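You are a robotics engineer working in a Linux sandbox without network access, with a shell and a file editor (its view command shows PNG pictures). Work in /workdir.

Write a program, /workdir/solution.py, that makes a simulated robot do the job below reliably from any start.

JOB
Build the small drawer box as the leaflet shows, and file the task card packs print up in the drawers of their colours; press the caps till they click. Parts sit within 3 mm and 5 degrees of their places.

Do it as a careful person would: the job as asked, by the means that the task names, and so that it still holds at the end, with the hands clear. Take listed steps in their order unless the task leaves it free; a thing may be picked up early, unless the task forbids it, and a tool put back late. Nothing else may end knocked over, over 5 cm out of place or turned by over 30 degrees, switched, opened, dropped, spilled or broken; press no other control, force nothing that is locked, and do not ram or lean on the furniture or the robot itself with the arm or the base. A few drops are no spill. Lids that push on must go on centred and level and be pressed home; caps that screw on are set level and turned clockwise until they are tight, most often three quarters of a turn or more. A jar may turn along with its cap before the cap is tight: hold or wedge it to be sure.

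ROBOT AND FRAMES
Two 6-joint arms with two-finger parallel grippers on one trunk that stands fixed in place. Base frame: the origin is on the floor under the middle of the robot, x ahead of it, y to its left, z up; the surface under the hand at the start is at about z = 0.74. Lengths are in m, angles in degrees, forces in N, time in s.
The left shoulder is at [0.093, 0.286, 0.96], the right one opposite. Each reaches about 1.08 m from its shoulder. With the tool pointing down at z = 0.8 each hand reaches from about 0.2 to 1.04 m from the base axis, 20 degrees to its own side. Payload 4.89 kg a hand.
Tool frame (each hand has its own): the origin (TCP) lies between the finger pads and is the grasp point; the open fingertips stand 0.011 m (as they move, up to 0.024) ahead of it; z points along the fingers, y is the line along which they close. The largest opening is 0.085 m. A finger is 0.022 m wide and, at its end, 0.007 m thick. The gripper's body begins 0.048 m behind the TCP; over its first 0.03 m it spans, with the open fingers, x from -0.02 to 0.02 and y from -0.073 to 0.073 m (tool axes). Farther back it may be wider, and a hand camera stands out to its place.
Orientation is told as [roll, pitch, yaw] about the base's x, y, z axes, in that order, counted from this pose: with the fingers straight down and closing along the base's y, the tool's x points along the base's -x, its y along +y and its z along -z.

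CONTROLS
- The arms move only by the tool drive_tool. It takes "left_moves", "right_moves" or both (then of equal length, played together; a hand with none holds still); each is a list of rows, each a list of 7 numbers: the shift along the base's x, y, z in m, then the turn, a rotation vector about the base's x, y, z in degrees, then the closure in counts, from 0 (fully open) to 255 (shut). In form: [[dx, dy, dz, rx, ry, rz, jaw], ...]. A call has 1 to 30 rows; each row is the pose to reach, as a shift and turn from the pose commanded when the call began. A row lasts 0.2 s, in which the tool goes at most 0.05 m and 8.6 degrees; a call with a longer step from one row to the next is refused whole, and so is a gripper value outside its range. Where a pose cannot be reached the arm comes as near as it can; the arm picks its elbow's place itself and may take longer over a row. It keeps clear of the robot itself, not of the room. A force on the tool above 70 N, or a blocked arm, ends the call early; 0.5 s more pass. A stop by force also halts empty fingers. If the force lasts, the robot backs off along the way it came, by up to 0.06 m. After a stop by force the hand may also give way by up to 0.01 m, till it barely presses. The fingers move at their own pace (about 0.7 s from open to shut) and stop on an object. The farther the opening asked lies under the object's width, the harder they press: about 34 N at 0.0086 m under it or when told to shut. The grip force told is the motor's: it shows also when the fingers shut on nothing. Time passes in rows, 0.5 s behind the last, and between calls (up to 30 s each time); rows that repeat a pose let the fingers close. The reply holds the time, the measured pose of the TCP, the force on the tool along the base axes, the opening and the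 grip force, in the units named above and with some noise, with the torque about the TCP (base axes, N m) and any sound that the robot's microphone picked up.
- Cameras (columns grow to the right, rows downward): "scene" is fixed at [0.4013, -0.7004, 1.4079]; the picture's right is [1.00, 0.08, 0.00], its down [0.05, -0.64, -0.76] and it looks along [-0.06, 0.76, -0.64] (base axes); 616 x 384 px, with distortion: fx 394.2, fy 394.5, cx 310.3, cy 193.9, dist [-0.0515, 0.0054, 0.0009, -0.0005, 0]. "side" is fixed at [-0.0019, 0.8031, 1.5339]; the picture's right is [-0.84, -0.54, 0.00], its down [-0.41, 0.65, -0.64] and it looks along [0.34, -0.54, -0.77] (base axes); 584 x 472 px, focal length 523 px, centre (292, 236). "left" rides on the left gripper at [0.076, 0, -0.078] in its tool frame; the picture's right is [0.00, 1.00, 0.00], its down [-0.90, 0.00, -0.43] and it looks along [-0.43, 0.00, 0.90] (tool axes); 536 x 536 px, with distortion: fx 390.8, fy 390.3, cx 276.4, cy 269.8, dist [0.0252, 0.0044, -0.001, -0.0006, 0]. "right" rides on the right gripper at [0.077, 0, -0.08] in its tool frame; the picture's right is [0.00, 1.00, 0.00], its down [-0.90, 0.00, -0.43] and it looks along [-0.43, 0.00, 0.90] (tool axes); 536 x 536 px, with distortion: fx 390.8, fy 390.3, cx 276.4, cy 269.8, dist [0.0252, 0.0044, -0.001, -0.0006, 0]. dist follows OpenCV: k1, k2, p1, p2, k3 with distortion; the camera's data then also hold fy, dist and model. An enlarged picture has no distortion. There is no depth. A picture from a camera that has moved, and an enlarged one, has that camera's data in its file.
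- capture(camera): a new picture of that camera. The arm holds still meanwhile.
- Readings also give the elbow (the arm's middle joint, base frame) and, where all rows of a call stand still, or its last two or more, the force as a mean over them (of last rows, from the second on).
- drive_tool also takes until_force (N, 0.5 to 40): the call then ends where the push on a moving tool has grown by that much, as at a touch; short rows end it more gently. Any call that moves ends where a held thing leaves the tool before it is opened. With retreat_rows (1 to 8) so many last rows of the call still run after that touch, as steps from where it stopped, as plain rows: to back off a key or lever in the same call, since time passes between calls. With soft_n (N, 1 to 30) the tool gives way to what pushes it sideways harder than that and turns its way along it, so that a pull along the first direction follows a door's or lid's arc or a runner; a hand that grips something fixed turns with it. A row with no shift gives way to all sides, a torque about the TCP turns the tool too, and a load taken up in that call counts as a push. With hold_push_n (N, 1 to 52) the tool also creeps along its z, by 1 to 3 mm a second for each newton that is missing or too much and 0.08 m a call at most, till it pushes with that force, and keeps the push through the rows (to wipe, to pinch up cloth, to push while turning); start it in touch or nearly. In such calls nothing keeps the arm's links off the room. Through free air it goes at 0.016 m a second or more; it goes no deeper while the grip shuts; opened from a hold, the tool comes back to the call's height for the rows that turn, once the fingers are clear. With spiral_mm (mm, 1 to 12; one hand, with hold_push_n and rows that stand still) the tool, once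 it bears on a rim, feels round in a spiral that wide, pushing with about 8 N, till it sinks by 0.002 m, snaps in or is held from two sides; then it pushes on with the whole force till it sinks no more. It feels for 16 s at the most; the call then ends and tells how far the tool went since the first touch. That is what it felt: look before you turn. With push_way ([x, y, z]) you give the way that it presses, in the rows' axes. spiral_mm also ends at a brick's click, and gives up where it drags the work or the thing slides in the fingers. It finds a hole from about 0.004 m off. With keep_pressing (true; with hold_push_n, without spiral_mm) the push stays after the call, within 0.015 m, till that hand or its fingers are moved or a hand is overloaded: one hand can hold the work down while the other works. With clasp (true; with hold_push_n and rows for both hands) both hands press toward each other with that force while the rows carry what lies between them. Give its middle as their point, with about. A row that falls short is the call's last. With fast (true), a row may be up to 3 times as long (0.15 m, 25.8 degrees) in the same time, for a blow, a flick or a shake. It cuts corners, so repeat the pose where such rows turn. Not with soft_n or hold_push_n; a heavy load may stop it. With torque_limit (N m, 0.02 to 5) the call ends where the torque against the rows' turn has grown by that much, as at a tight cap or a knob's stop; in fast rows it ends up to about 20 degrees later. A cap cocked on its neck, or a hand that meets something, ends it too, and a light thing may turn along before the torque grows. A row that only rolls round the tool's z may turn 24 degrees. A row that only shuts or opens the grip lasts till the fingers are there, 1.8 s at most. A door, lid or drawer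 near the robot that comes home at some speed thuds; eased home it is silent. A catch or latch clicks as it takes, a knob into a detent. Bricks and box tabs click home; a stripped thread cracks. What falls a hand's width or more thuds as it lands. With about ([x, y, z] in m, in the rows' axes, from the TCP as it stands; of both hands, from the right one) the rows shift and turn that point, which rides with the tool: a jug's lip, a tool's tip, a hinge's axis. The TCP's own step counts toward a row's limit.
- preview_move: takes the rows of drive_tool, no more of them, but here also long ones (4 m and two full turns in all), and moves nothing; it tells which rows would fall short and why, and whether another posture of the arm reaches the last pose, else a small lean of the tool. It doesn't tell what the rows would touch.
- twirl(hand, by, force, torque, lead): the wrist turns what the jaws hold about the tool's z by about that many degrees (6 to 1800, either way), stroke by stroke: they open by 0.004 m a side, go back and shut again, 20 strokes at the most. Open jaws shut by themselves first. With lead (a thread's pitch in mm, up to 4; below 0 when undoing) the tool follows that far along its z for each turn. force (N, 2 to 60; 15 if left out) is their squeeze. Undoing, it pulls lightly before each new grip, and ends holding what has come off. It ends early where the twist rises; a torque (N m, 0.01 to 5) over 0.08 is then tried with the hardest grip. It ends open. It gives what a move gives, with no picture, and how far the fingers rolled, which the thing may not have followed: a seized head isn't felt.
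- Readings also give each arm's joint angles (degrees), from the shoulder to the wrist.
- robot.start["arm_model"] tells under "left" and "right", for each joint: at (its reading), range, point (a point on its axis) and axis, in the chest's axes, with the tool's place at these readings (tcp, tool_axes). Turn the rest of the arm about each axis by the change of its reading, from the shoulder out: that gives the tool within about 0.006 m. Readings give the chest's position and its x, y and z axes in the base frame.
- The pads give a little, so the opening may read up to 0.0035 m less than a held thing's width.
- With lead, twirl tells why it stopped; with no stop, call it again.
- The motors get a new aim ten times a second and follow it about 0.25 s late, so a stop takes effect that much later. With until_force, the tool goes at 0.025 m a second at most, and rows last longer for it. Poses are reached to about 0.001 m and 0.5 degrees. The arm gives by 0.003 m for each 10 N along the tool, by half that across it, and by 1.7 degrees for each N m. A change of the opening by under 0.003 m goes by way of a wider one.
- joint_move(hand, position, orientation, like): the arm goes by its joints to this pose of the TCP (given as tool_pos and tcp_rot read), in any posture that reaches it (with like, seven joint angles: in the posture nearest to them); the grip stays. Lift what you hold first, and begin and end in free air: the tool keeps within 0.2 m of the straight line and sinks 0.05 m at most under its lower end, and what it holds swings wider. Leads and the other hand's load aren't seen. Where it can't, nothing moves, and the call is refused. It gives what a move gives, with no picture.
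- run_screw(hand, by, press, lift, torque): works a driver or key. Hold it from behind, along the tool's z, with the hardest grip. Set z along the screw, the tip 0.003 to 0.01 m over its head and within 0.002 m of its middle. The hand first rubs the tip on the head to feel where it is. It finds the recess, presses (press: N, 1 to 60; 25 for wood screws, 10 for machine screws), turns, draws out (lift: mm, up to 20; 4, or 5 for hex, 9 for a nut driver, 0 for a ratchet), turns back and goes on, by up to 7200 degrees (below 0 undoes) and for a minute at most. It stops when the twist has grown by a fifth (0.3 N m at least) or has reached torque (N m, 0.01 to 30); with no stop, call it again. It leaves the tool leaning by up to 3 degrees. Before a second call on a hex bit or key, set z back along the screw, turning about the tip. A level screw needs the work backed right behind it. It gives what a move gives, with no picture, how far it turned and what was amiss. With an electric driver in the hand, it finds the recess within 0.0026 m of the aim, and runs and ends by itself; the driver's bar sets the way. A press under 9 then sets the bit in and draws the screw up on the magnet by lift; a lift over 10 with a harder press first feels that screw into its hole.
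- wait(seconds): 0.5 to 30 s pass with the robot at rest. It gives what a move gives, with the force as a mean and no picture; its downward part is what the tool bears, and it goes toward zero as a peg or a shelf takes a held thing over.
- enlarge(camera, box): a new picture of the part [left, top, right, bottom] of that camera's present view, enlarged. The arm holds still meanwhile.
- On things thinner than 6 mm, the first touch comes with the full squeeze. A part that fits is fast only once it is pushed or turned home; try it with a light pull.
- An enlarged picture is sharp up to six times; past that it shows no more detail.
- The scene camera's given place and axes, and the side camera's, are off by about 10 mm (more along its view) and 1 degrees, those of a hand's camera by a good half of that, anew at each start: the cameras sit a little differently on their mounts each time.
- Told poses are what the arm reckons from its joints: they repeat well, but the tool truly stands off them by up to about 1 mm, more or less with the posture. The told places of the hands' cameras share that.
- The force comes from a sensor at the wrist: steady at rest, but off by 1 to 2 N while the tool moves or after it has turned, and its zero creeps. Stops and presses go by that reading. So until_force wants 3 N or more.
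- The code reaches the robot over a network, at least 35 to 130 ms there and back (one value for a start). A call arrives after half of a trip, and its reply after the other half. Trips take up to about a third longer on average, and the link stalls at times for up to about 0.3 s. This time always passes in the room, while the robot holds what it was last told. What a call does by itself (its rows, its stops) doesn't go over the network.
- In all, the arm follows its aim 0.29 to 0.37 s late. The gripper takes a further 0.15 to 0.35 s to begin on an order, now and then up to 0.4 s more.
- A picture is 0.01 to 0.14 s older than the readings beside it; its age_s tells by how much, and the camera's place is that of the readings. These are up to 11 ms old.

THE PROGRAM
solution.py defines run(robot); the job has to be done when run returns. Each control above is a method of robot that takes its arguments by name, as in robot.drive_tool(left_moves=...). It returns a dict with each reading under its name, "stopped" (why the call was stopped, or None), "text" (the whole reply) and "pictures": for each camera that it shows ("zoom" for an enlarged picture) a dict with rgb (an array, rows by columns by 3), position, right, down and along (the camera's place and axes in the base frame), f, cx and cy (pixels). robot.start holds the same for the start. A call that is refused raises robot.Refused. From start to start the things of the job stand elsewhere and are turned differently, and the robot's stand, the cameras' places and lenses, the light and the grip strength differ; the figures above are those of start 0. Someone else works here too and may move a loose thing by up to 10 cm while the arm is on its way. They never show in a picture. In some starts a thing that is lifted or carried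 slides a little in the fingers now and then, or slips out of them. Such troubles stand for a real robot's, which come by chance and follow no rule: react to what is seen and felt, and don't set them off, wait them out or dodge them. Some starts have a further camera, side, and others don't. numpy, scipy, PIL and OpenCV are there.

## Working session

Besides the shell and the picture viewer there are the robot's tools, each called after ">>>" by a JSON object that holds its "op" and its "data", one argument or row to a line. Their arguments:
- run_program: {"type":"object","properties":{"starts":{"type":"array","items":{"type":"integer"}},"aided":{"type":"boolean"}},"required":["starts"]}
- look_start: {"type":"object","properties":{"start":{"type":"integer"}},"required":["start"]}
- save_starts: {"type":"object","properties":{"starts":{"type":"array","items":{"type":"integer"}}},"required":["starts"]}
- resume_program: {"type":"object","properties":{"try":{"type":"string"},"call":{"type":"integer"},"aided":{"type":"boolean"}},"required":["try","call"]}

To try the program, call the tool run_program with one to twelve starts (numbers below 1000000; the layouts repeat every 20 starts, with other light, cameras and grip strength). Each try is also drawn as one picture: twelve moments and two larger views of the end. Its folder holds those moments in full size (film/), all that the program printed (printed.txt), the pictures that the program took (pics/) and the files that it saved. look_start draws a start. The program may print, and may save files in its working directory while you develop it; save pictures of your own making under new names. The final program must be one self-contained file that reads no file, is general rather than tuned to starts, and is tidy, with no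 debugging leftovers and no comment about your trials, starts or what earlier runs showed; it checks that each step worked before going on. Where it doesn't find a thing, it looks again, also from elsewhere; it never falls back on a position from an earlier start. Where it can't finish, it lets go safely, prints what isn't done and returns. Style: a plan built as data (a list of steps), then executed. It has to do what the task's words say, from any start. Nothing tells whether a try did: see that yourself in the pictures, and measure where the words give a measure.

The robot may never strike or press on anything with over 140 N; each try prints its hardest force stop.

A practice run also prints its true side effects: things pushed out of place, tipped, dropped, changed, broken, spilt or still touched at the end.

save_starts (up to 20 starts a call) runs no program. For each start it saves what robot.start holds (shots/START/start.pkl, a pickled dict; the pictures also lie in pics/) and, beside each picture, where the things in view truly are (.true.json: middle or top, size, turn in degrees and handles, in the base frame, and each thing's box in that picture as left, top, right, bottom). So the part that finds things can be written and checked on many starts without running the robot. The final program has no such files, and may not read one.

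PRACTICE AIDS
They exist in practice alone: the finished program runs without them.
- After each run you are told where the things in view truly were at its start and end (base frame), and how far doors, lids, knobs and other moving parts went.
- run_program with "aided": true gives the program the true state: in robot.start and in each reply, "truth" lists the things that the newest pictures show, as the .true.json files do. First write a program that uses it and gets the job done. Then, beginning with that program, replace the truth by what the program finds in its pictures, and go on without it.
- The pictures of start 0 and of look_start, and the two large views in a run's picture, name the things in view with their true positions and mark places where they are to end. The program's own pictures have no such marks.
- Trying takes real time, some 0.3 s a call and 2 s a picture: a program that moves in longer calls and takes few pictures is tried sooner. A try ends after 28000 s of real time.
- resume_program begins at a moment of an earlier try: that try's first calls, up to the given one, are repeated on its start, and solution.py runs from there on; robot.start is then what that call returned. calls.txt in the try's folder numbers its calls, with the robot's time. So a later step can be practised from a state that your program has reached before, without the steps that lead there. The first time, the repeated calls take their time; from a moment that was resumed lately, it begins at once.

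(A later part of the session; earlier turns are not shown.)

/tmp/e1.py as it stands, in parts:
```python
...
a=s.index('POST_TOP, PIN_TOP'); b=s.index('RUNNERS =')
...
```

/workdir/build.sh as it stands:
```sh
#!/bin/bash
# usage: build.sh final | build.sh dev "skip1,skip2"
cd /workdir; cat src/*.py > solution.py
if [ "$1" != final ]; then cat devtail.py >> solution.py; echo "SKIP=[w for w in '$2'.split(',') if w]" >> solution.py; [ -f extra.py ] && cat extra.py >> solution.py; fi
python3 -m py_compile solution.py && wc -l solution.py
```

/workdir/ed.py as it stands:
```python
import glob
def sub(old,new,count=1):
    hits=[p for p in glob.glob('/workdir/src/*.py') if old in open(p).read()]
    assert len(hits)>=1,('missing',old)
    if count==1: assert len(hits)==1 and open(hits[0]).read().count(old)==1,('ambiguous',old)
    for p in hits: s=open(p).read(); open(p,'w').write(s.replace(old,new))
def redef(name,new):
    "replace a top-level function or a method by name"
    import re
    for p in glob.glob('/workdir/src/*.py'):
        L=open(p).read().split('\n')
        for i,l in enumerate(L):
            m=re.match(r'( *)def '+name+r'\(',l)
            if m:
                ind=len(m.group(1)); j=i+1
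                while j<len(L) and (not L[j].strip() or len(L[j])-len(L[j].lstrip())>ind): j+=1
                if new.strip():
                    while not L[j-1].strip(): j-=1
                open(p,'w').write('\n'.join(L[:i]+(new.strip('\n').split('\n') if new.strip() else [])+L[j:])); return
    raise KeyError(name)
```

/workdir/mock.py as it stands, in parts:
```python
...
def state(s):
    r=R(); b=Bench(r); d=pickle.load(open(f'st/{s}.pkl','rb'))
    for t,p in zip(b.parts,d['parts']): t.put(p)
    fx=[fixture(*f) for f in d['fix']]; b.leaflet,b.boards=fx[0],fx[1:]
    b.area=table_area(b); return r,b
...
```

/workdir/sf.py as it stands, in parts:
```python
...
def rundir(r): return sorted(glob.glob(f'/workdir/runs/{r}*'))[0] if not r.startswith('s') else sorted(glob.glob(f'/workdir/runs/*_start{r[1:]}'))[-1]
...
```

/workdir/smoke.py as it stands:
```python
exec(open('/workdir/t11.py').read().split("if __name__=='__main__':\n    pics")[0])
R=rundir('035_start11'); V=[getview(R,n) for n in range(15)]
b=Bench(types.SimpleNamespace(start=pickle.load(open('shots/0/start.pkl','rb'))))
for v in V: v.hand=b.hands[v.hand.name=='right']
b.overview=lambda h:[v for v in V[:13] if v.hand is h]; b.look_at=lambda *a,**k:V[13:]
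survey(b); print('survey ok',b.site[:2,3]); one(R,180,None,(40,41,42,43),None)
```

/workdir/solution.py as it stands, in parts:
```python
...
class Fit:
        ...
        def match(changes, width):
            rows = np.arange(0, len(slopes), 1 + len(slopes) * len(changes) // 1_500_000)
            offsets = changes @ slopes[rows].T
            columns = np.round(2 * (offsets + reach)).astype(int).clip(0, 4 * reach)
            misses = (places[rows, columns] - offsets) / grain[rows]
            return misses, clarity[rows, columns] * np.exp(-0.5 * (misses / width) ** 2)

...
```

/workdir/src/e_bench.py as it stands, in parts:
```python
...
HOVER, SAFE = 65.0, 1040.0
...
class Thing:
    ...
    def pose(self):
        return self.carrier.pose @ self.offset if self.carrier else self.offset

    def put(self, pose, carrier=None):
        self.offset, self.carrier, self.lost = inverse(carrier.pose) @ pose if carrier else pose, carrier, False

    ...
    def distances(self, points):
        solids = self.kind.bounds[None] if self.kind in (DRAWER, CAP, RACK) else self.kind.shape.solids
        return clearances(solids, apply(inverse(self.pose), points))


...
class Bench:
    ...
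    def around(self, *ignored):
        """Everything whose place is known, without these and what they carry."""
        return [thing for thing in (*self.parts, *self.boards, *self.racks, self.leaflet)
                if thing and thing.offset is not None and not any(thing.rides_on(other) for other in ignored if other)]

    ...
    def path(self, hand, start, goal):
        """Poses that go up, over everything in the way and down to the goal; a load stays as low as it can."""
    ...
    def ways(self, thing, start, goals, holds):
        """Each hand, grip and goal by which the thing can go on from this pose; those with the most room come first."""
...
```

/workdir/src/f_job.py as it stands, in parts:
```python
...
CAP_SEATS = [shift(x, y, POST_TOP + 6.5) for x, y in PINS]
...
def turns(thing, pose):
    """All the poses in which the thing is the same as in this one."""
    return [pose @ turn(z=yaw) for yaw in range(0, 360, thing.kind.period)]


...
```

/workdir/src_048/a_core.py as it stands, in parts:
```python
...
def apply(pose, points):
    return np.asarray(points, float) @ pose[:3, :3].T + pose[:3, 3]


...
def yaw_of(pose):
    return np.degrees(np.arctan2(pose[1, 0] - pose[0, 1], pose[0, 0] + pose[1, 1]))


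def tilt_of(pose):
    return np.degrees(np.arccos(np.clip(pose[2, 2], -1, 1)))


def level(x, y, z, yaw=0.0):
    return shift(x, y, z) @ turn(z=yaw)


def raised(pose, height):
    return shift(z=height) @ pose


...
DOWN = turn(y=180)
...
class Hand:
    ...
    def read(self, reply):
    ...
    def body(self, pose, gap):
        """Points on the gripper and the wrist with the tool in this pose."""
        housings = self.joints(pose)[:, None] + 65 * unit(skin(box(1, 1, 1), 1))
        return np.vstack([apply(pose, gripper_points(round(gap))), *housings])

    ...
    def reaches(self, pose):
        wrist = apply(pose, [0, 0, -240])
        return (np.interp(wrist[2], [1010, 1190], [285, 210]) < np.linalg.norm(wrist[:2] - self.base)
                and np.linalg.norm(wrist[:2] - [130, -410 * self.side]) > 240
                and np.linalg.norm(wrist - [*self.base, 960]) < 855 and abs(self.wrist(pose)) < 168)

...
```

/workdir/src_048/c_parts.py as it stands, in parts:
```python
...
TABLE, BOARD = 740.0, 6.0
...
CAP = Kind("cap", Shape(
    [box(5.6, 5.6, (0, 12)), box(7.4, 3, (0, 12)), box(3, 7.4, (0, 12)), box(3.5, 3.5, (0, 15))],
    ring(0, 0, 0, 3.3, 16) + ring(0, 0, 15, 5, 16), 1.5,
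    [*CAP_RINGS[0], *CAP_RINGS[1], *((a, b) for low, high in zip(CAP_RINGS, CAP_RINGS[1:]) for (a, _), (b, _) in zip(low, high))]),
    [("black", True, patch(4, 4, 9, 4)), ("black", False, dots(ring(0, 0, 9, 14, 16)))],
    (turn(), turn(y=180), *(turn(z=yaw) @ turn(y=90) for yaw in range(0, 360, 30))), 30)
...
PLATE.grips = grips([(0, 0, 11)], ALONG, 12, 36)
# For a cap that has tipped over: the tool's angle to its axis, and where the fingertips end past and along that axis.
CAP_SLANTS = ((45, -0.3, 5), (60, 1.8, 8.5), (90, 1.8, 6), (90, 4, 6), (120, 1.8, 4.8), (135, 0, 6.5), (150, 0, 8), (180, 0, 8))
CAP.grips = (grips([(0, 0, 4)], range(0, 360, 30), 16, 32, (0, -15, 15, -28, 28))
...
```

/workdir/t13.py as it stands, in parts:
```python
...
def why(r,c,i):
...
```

```bash
cd /workdir; diff -r src src_048 && echo same; cat t11.py | head -40; cat > t20.py <<'E'
exec(open('/workdir/t13.py').read().split("if __name__=='__main__':\n    for a")[0])
b,t=why('046_start511',52,17)
for g in CAP.all_grips:
    for h in b.hands:
        tool=t.pose@g.pose
        if tilt_of(tool@DOWN)<68 and h.reaches(tool) and h.reaches(raised(tool,HOVER)):
            pts=np.vstack([h.body(tool,x) for x in (g.opening,g.width)])
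            print(h.name,round(tilt_of(tool@DOWN)),round(yaw_of(tool@DOWN)),round(pts[:,2].min()-TABLE,1),[(o.name,round(o.distances(pts).min(),1)) for o in b.around(t) if o.distances(pts).min()<3])
E
python3 t20.py
```

```text
same
# offline trace on every "find what has moved" step of the given runs
exec(open('/workdir/t9.py').read().split("if __name__")[0])
import re,os
def cases(R):
    L=open(R+'/log.txt').read().split('STEP ')
    for blk in L:
        if blk.startswith('find what has moved'):
            call=int(re.search(r'call=(\d+)',blk).group(1))
            m=re.search(r'TRACE (\d+) v\[([\d, ]+)\]',blk)
            if m: yield call,int(m.group(1)),[int(x) for x in m.group(2).split(',')]
def one(R,call,idx,vs,pics):
    b=state(R,call); t=b.parts[idx] if idx is not None else next(t for t in b.parts if t.lost); V=[getview(R,n) for n in vs]; T=truth_of(R,V)
    t.put(t.pose); t.lost=True; t0=time.time(); F=[]
    global identify; _id=identify
    def identify(*a): f=_id(*a); F.append((f,a[1])); return f
    ok=b.trace(t,V); identify=_id
    print(R.split('/')[-1],call,t.name,ok,f'{time.time()-t0:.0f}s','err',np.round(err(t,T)),'tilt',round(tilt_of(t.pose)),' | '.join(f'{f.support:.2f}/{f.count} c{err(Thing(t.kind,t.colour,g),T)[0]:.0f} e{err(Thing(t.kind,t.colour,f.pose),T)[0]:.0f}' for f,g in F),flush=True)
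    if pics is not None:
        best=t.pose if ok else max(F,key=lambda x:x[0].support)[0].pose
        pics+= [show(v,dict(shape=t.kind.shape,pose=best,others=b.screens(t)),S=400,label=f'{R[-7:]} {call}') for v in V[:4]]
if __name__=='__main__':
    pics=[] if os.environ.get('P') else None
    for a in sys.argv[1:]:
        if a=='old':
            for r,c,vs in (('035_start11',180,(40,41,42,43)),('026_start7',105,(26,27,28)),('026_start4',213,(48,49,50))): one(rundir(r),c,None,vs,pics)
            continue
        r,*only=a.split(':'); R='/workdir/runs/'+r
        for c,i,vs in cases(R):
            if not only or str(c) in only: one(R,c,i,vs,pics)
    if pics: sheet(pics,4)
046_start511 cap [208. 384. 740.   0.   0.  72.] places [[394.0, 293.0], [453.0, 233.0], [453.0, 209.0]] grips 252
   {'reach': 186, 'table': 30}
  ways 0  ways 0  ways 0  1s
left 45 -78 -2.8 [('yellow drawer', np.float64(-7.1)), ('board', np.float64(-0.6))]
right 45 -78 -2.8 [('yellow drawer', np.float64(-7.1)), ('board', np.float64(-0.6))]
left 45 102 -2.8 [('yellow drawer', np.float64(-7.1)), ('board', np.float64(-0.6))]
right 45 102 -2.8 [('yellow drawer', np.float64(-7.1)), ('board', np.float64(-0.6))]
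left 45 -48 -2.8 [('yellow drawer', np.float64(-9.1)), ('board', np.float64(-1.1))]
right 45 -48 -2.8 [('yellow drawer', np.float64(-9.1)), ('board', np.float64(-1.1))]
left 45 132 -2.8 [('yellow drawer', np.float64(-9.1)), ('blue drawer', np.float64(-9.1)), ('board', np.float64(-1.1))]
right 45 132 -2.8 [('yellow drawer', np.float64(-9.1)), ('blue drawer', np.float64(-9.1)), ('board', np.float64(-1.1))]
left 45 -18 -2.8 [('yellow drawer', np.float64(-9.5)), ('board', np.float64(1.2))]
right 45 -18 -2.8 [('yellow drawer', np.float64(-9.5)), ('board', np.float64(1.2))]
left 45 162 -2.8 [('yellow drawer', np.float64(-13.0)), ('pink drawer', np.float64(-6.2)), ('board', np.float64(1.2))]
right 45 162 -2.8 [('yellow drawer', np.float64(-13.0)), ('pink drawer', np.float64(-6.2)), ('board', np.float64(1.2))]
left 45 12 -2.8 [('yellow drawer', np.float64(-8.5)), ('board', np.float64(2.7))]
left 45 -168 -2.8 [('yellow drawer', np.float64(-13.1)), ('pink drawer', np.float64(-8.1)), ('board', np.float64(2.5))]
left 45 42 -2.8 [('yellow drawer', np.float64(-9.5)), ('board', np.float64(-0.5))]
right 60 72 -35.3 [('green drawer', np.float64(-12.1)), ('yellow drawer', np.float64(0.9))]
left 60 -78 -1.0 [('yellow drawer', np.float64(-13.1)), ('board', np.float64(-0.3))]
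right 60 -78 -2.5 [('green drawer', np.float64(-12.2)), ('yellow drawer', np.float64(-13.1)), ('board', np.float64(-0.3))]
left 60 102 -35.3 [('yellow drawer', np.float64(-13.1)), ('board', np.float64(-1.3))]
right 60 102 -35.3 [('green drawer', np.float64(-12.2)), ('yellow drawer', np.float64(-13.1)), ('board', np.float64(-1.3))]
left 60 -48 -1.0 [('yellow drawer', np.float64(-13.8)), ('board', np.float64(-0.3))]
right 60 -48 -1.0 [('yellow drawer', np.float64(-13.8)), ('board', np.float64(-0.3))]
left 60 132 -35.3 [('yellow drawer', np.float64(-13.8)), ('blue drawer', np.float64(-3.1)), ('board', np.float64(-1.3))]
right 60 132 -35.3 [('yellow drawer', np.float64(-13.8)), ('blue drawer', np.float64(-3.1)), ('board', np.float64(-1.3))]
left 60 -18 -1.0 [('yellow drawer', np.float64(-13.3)), ('board', np.float64(2.4))]
right 60 -18 -1.0 [('yellow drawer', np.float64(-13.3)), ('board', np.float64(2.4))]
left 60 162 -35.3 [('yellow drawer', np.float64(-13.3)), ('pink drawer', np.float64(-0.4)), ('board', np.float64(-1.3))]
right 60 162 -35.3 [('yellow drawer', np.float64(-13.3)), ('pink drawer', np.float64(-0.4)), ('board', np.float64(-1.3))]
left 60 12 -1.0 [('yellow drawer', np.float64(-13.2)), ('board', np.float64(2.5))]
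left 60 42 -1.0 [('yellow drawer', np.float64(-13.8)), ('board', np.float64(-0.3))]
```

```bash
cd /workdir; cat > /tmp/e.py <<'E'
import sys; sys.path.insert(0,'/workdir')
from ed import *
sub("""# For a cap that has tipped over: the tool's angle to its axis, and where the fingertips end past and along that axis.
CAP_SLANTS = ((45, -0.3, 5), (60, 1.8, 8.5), (90, 1.8, 6), (90, 4, 6), (120, 1.8, 4.8), (135, 0, 6.5), (150, 0, 8), (180, 0, 8))""",
"""# For a cap that stands close to an arm's base or has tipped over:
# the tool's angle to its axis, and where the fingertips end past and along that axis.
CAP_SLANTS = ((38, 5, 8.5), (52, 5, 10.5), (45, -0.3, 5), (60, 1.8, 8.5), (90, 1.8, 6), (90, 4, 6),
              (120, 1.8, 4.8), (135, 0, 6.5), (150, 0, 8), (180, 0, 8))""")
E
python3 /tmp/e.py; python3 t20.py | head -4
cat > t21.py <<'E'
exec(open('/workdir/t13.py').read().split("if __name__=='__main__':\n    for a")[0])
b=state(rundir('046_start511'),52); t=b.caps[0]
b.frame.put(b.site)
for p in b.parts:
    if p.kind is not CAP and p is not b.frame: p.offset=None
for x in range(200,640,20):
    row=''
    for y in range(-520,481,20):
        z=TABLE+BOARD*any(bo.distances(np.array([[x,y,TABLE+3]]))[0]<0 for bo in b.boards)
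        t.put(level(x,y,z,72))
        if any(o.distances(apply(t.pose,[[0,0,8]]))[0]<8 for o in b.around(t,*b.boards)): row+='#'; continue
        w=next(b.ways(t,t.pose,turns(t,raised(b.frame.pose@CAP_SEATS[0],10)),CAP.grips),None)
        row+='X' if not w else '.' if tilt_of(w[1].pose@DOWN)<30 else 's' if tilt_of(w[1].pose@DOWN)<40 else 'S'
    print(x,row,flush=True)
E
timeout 500 python3 t21.py
```

```text
046_start511 cap [208. 384. 740.   0.   0.  72.] places [[394.0, 293.0], [453.0, 233.0], [453.0, 209.0]] grips 300
   {'reach': 262, 'yellow drawer': 13, 'table': 36, 'frame': 1}
  ways 0  ways 0  ways 0  2s
left 38 -48 1.7 [('yellow drawer', np.float64(-3.7)), ('board', np.float64(2.6))]
200 .ssssssssssssss............................ssssssss
220 .....ssXXXXXXXXX....................sssssssssssssss
240 .....sX...........................................s
260 ......X............................................
280 .....sX............................................
300 ...................................................
320 ...................................................
340 ...................................................
360 ......................s..........s.................
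380 ......................s..........s.................
400 ......................s.########.s.................
420 ......................s.########.s.................
440 ......................s.########.s.....X#..........
460 ................#X#X#.s.########.s.................
480 ...............X#X#X#Xs.########.s.................
500 ...............X#X#X#Xs.########.s.................
520 ................#X#XX.s.#######s.s......##.........
540 ..............................s..s.........#.......
560 ......................s....................#S......
```

```bash
cd /workdir; python3 - <<'E'
import glob,re,os,collections
R=collections.defaultdict(list)
for d in sorted(glob.glob('runs/*')):
    n,s=re.match(r'runs/(\d+)_start(\d+)',d).groups(); 
    if int(n)<27: continue
    src=open(d+'/solution.py').read(); p=open(d+'/printed.txt').read()
    m=re.findall(r"SKIP=\[w for w in '(.*?)'",src)
    if (m and m[-1]) or 'KROWS' in src or 'SCEN' in src: continue
    R[int(s)%20].append(f"{n}/{s}:{'ok' if 'box is built' in p else 'FAIL'}({p.count('While')})")
for k in sorted(R): print(k,*R[k])
E
```

```text
0 039/20:FAIL(12) 048/560:ok(1)
1 027/1:FAIL(17) 039/21:ok(0) 045/521:ok(0) 048/561:ok(0)
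2 027/2:FAIL(7) 039/22:FAIL(9) 048/562:ok(0)
3 027/3:ok(2) 045/543:ok(2) 048/563:ok(0)
4 035/4:FAIL(6) 038/4:ok(4) 045/504:FAIL(10) 048/564:ok(1)
5 027/5:FAIL(7) 048/565:ok(0)
6 035/6:ok(1) 045/506:ok(0) 048/566:ok(1)
7 035/7:ok(4) 045/507:ok(0) 048/567:ok(0)
8 027/8:FAIL(12) 045/528:ok(2) 048/568:ok(1)
9 035/9:ok(1) 045/529:ok(1) 048/569:ok(1)
10 035/10:ok(0) 045/530:ok(0) 049/1010:ok(1)
11 035/11:FAIL(7) 049/1011:FAIL(9)
12 038/12:FAIL(22) 039/32:ok(12) 045/532:ok(0) 049/1012:ok(0)
13 027/13:FAIL(7) 038/13:ok(8) 049/1013:ok(1)
14 038/14:ok(3) 049/1014:ok(2)
15 038/15:FAIL(10) 039/35:FAIL(8) 045/515:ok(2) 049/1015:ok(0)
16 038/16:ok(5) 049/1016:ok(3)
17 038/17:FAIL(9) 039/17:FAIL(13) 043/17:ok(2) 049/1017:ok(3)
18 038/18:FAIL(8) 039/18:ok(2) 049/1018:ok(1)
19 039/19:ok(3) 049/1019:ok(3)
```

```bash
cd /workdir; python3 - <<'E'
import glob,re,os,collections
C=collections.Counter(); N=collections.Counter(); seen=set(); W=collections.defaultdict(list)
for d in sorted(glob.glob('runs/*')):
    n,s=re.match(r'runs/(\d+)_start(\d+)',d).groups()
    if int(n)<20: continue
    src=open(d+'/solution.py').read(); p=open(d+'/printed.txt').read()
    if 'KROWS' in src or 'SCEN' in src: continue
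    seen.add(s)
    for l in p.split('\n'):
        if 'slipped' in l:
            k=re.sub(r'green |yellow |pink |blue | \d|left |right ','',l.split(':')[0][16:]); W[k].append(f'{n}/{s}')
print(len(seen),'starts')
for k,v in W.items(): print(k,len(set(x.split('/')[1] for x in v)),v)
E
for s in 1010 1012 1013 1014 1016 1017 1018 1019; do echo "== $s"; cat runs/049_start$s/printed.txt; done
```

```text
55 starts
ng slipped out of the hand') 1 ['021/8']
file pack 10 ['023/0', '025/13', '027/1', '035/7', '038/13', '038/13', '038/13', '038/13', '038/16', '038/16', '038/4', '038/4', '039/19', '048/569', '049/1014', '049/1019']
slide in side panel 4 ['023/1', '026/13', '026/4', '027/1', '035/11']
start the drawer on its runners 9 ['026/1', '027/8', '035/6', '038/13', '038/16', '038/16', '039/19', '039/32', '039/32', '045/515', '045/543']
stand the frame with its front to the robot 2 ['026/7', '045/543']
press on cap 2 ['038/13', '039/32']
slide in the side panel 2 ['039/20', '039/32', '039/32', '039/32']
set the top plate on the pins 1 ['049/1019', '049/1019']
== 1010
While trying to file green pack 1: the green pack is not to be seen in its place.
The box is built and the packs are filed.
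== 1012
The box is built and the packs are filed.
== 1013
While trying to file pink pack 2: the pink pack is not where it was seen.
The box is built and the packs are filed.
== 1014
While trying to stand the frame with its front to the robot: the frame is not where it was seen.
While trying to file pink pack 1: something slipped out of the right hand.
The box is built and the packs are filed.
== 1016
While trying to file blue pack 2: the blue pack lies otherwise than it seemed.
While trying to file blue pack 2: the blue pack lies otherwise than it seemed.
While trying to set cap 2 on its pin: the cap is not where it was seen.
The box is built and the packs are filed.
== 1017
While trying to file green pack 1: the green pack is not to be seen in its place.
While trying to set cap 4 on its pin: the cap is out of reach.
While trying to set cap 4 on its pin: the cap is out of reach.
The box is built and the packs are filed.
== 1018
While trying to set cap 4 on its pin: the cap is out of reach.
The box is built and the packs are filed.
== 1019
While trying to file yellow pack 2: something slipped out of the right hand.
While trying to set the top plate on the pins: something slipped out of the right hand.
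While trying to set the top plate on the pins: something slipped out of the right hand.
The box is built and the packs are filed.
```

```bash
cd /workdir; ls runs/049_start1010/film; python3 - <<'E'
import cv2,numpy as np,glob,re
ims=[]
for s in (1010,1012,1013,1014,1015,1016,1017,1018,1019):
    fs=sorted(glob.glob(f'runs/049_start{s}/pics/*.png'),key=lambda f:int(re.findall(r'(\d+)_\w+\.png',f)[0]))
    im=cv2.imread(f'runs/049_start{s}/film.png')[600:,:640]
    im=cv2.resize(im,(533,333)); cv2.putText(im,str(s),(2,18),0,0.7,(0,255,255),2); ims.append(im)
cv2.imwrite('v/a.jpg',np.vstack([np.hstack(ims[i:i+3]) for i in range(0,9,3)]))
E
```

```text
00_0s.png
01_37s.png
02_82s.png
03_159s.png
04_227s.png
05_325s.png
06_403s.png
07_559s.png
08_774s.png
09_959s.png
10_1123s.png
11_1288s.png
```

View /workdir/v/a.jpg

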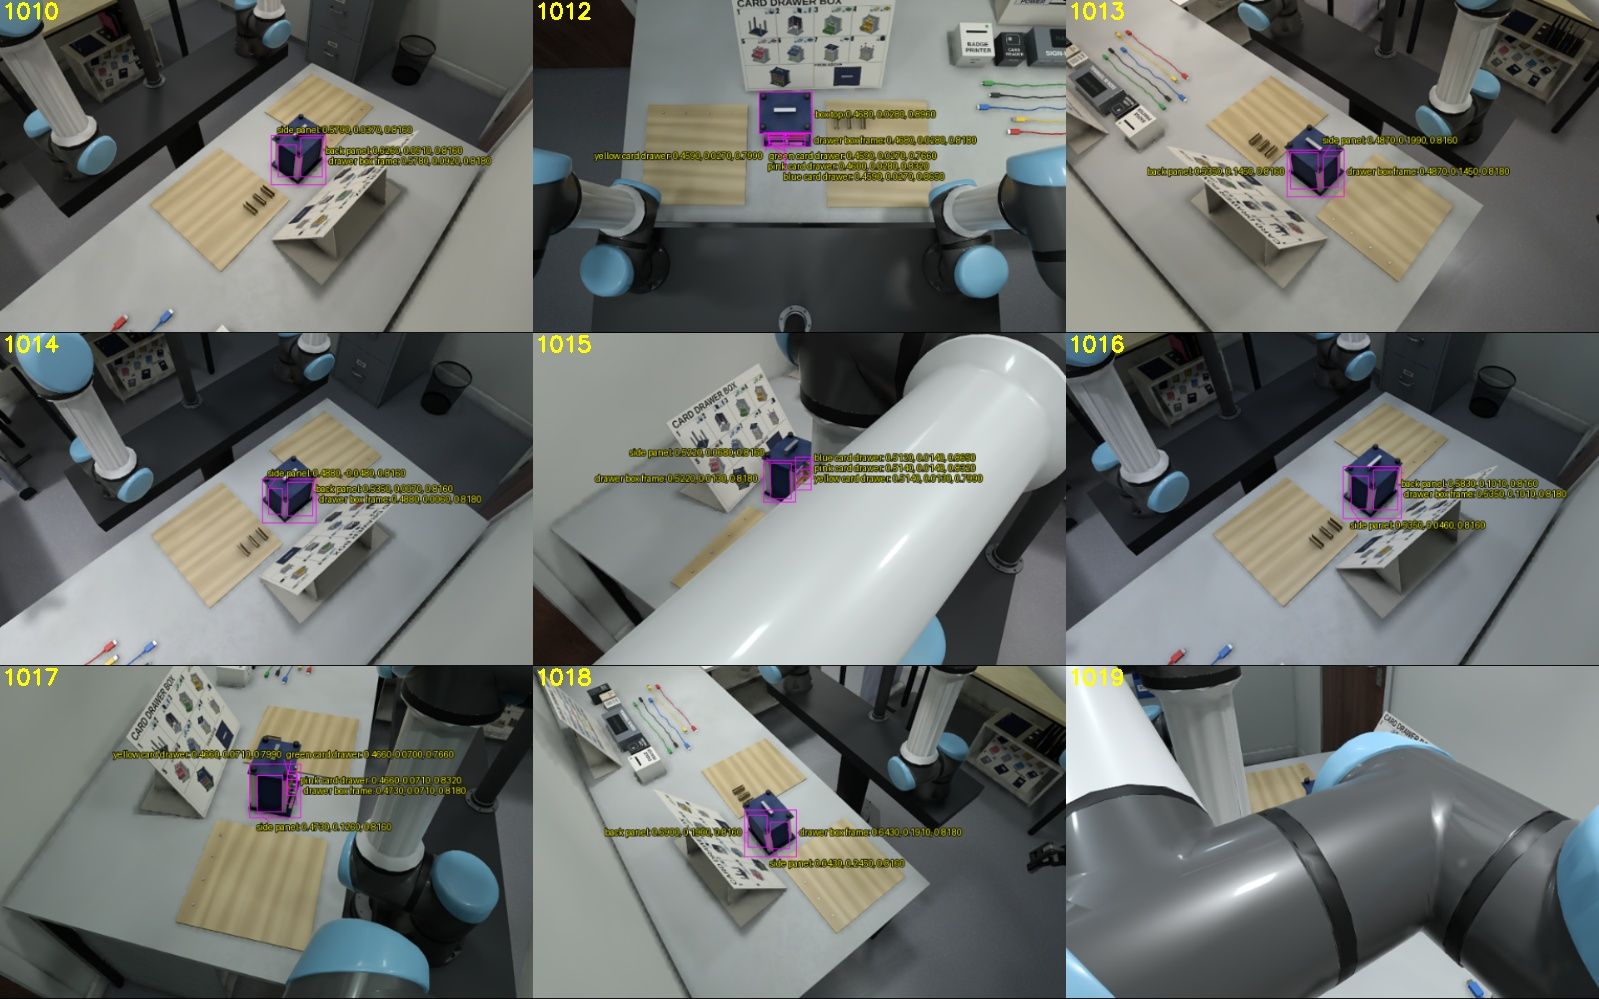

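```bash
cd /workdir; ./build.sh dev ""; python3 smoke.py; python3 mock.py 5 | tail -3
```

```text
2262 solution.py
survey ok [454.03  24.94]
035_start11 180 side panel True 4s err [   1. -180.   -0.] tilt 18 0.47/1787 c15 e12 | 0.87/1785 c1 e1
5 1 ['pink pack'] [517.58  95.66] rows 3893 cpu 33
```

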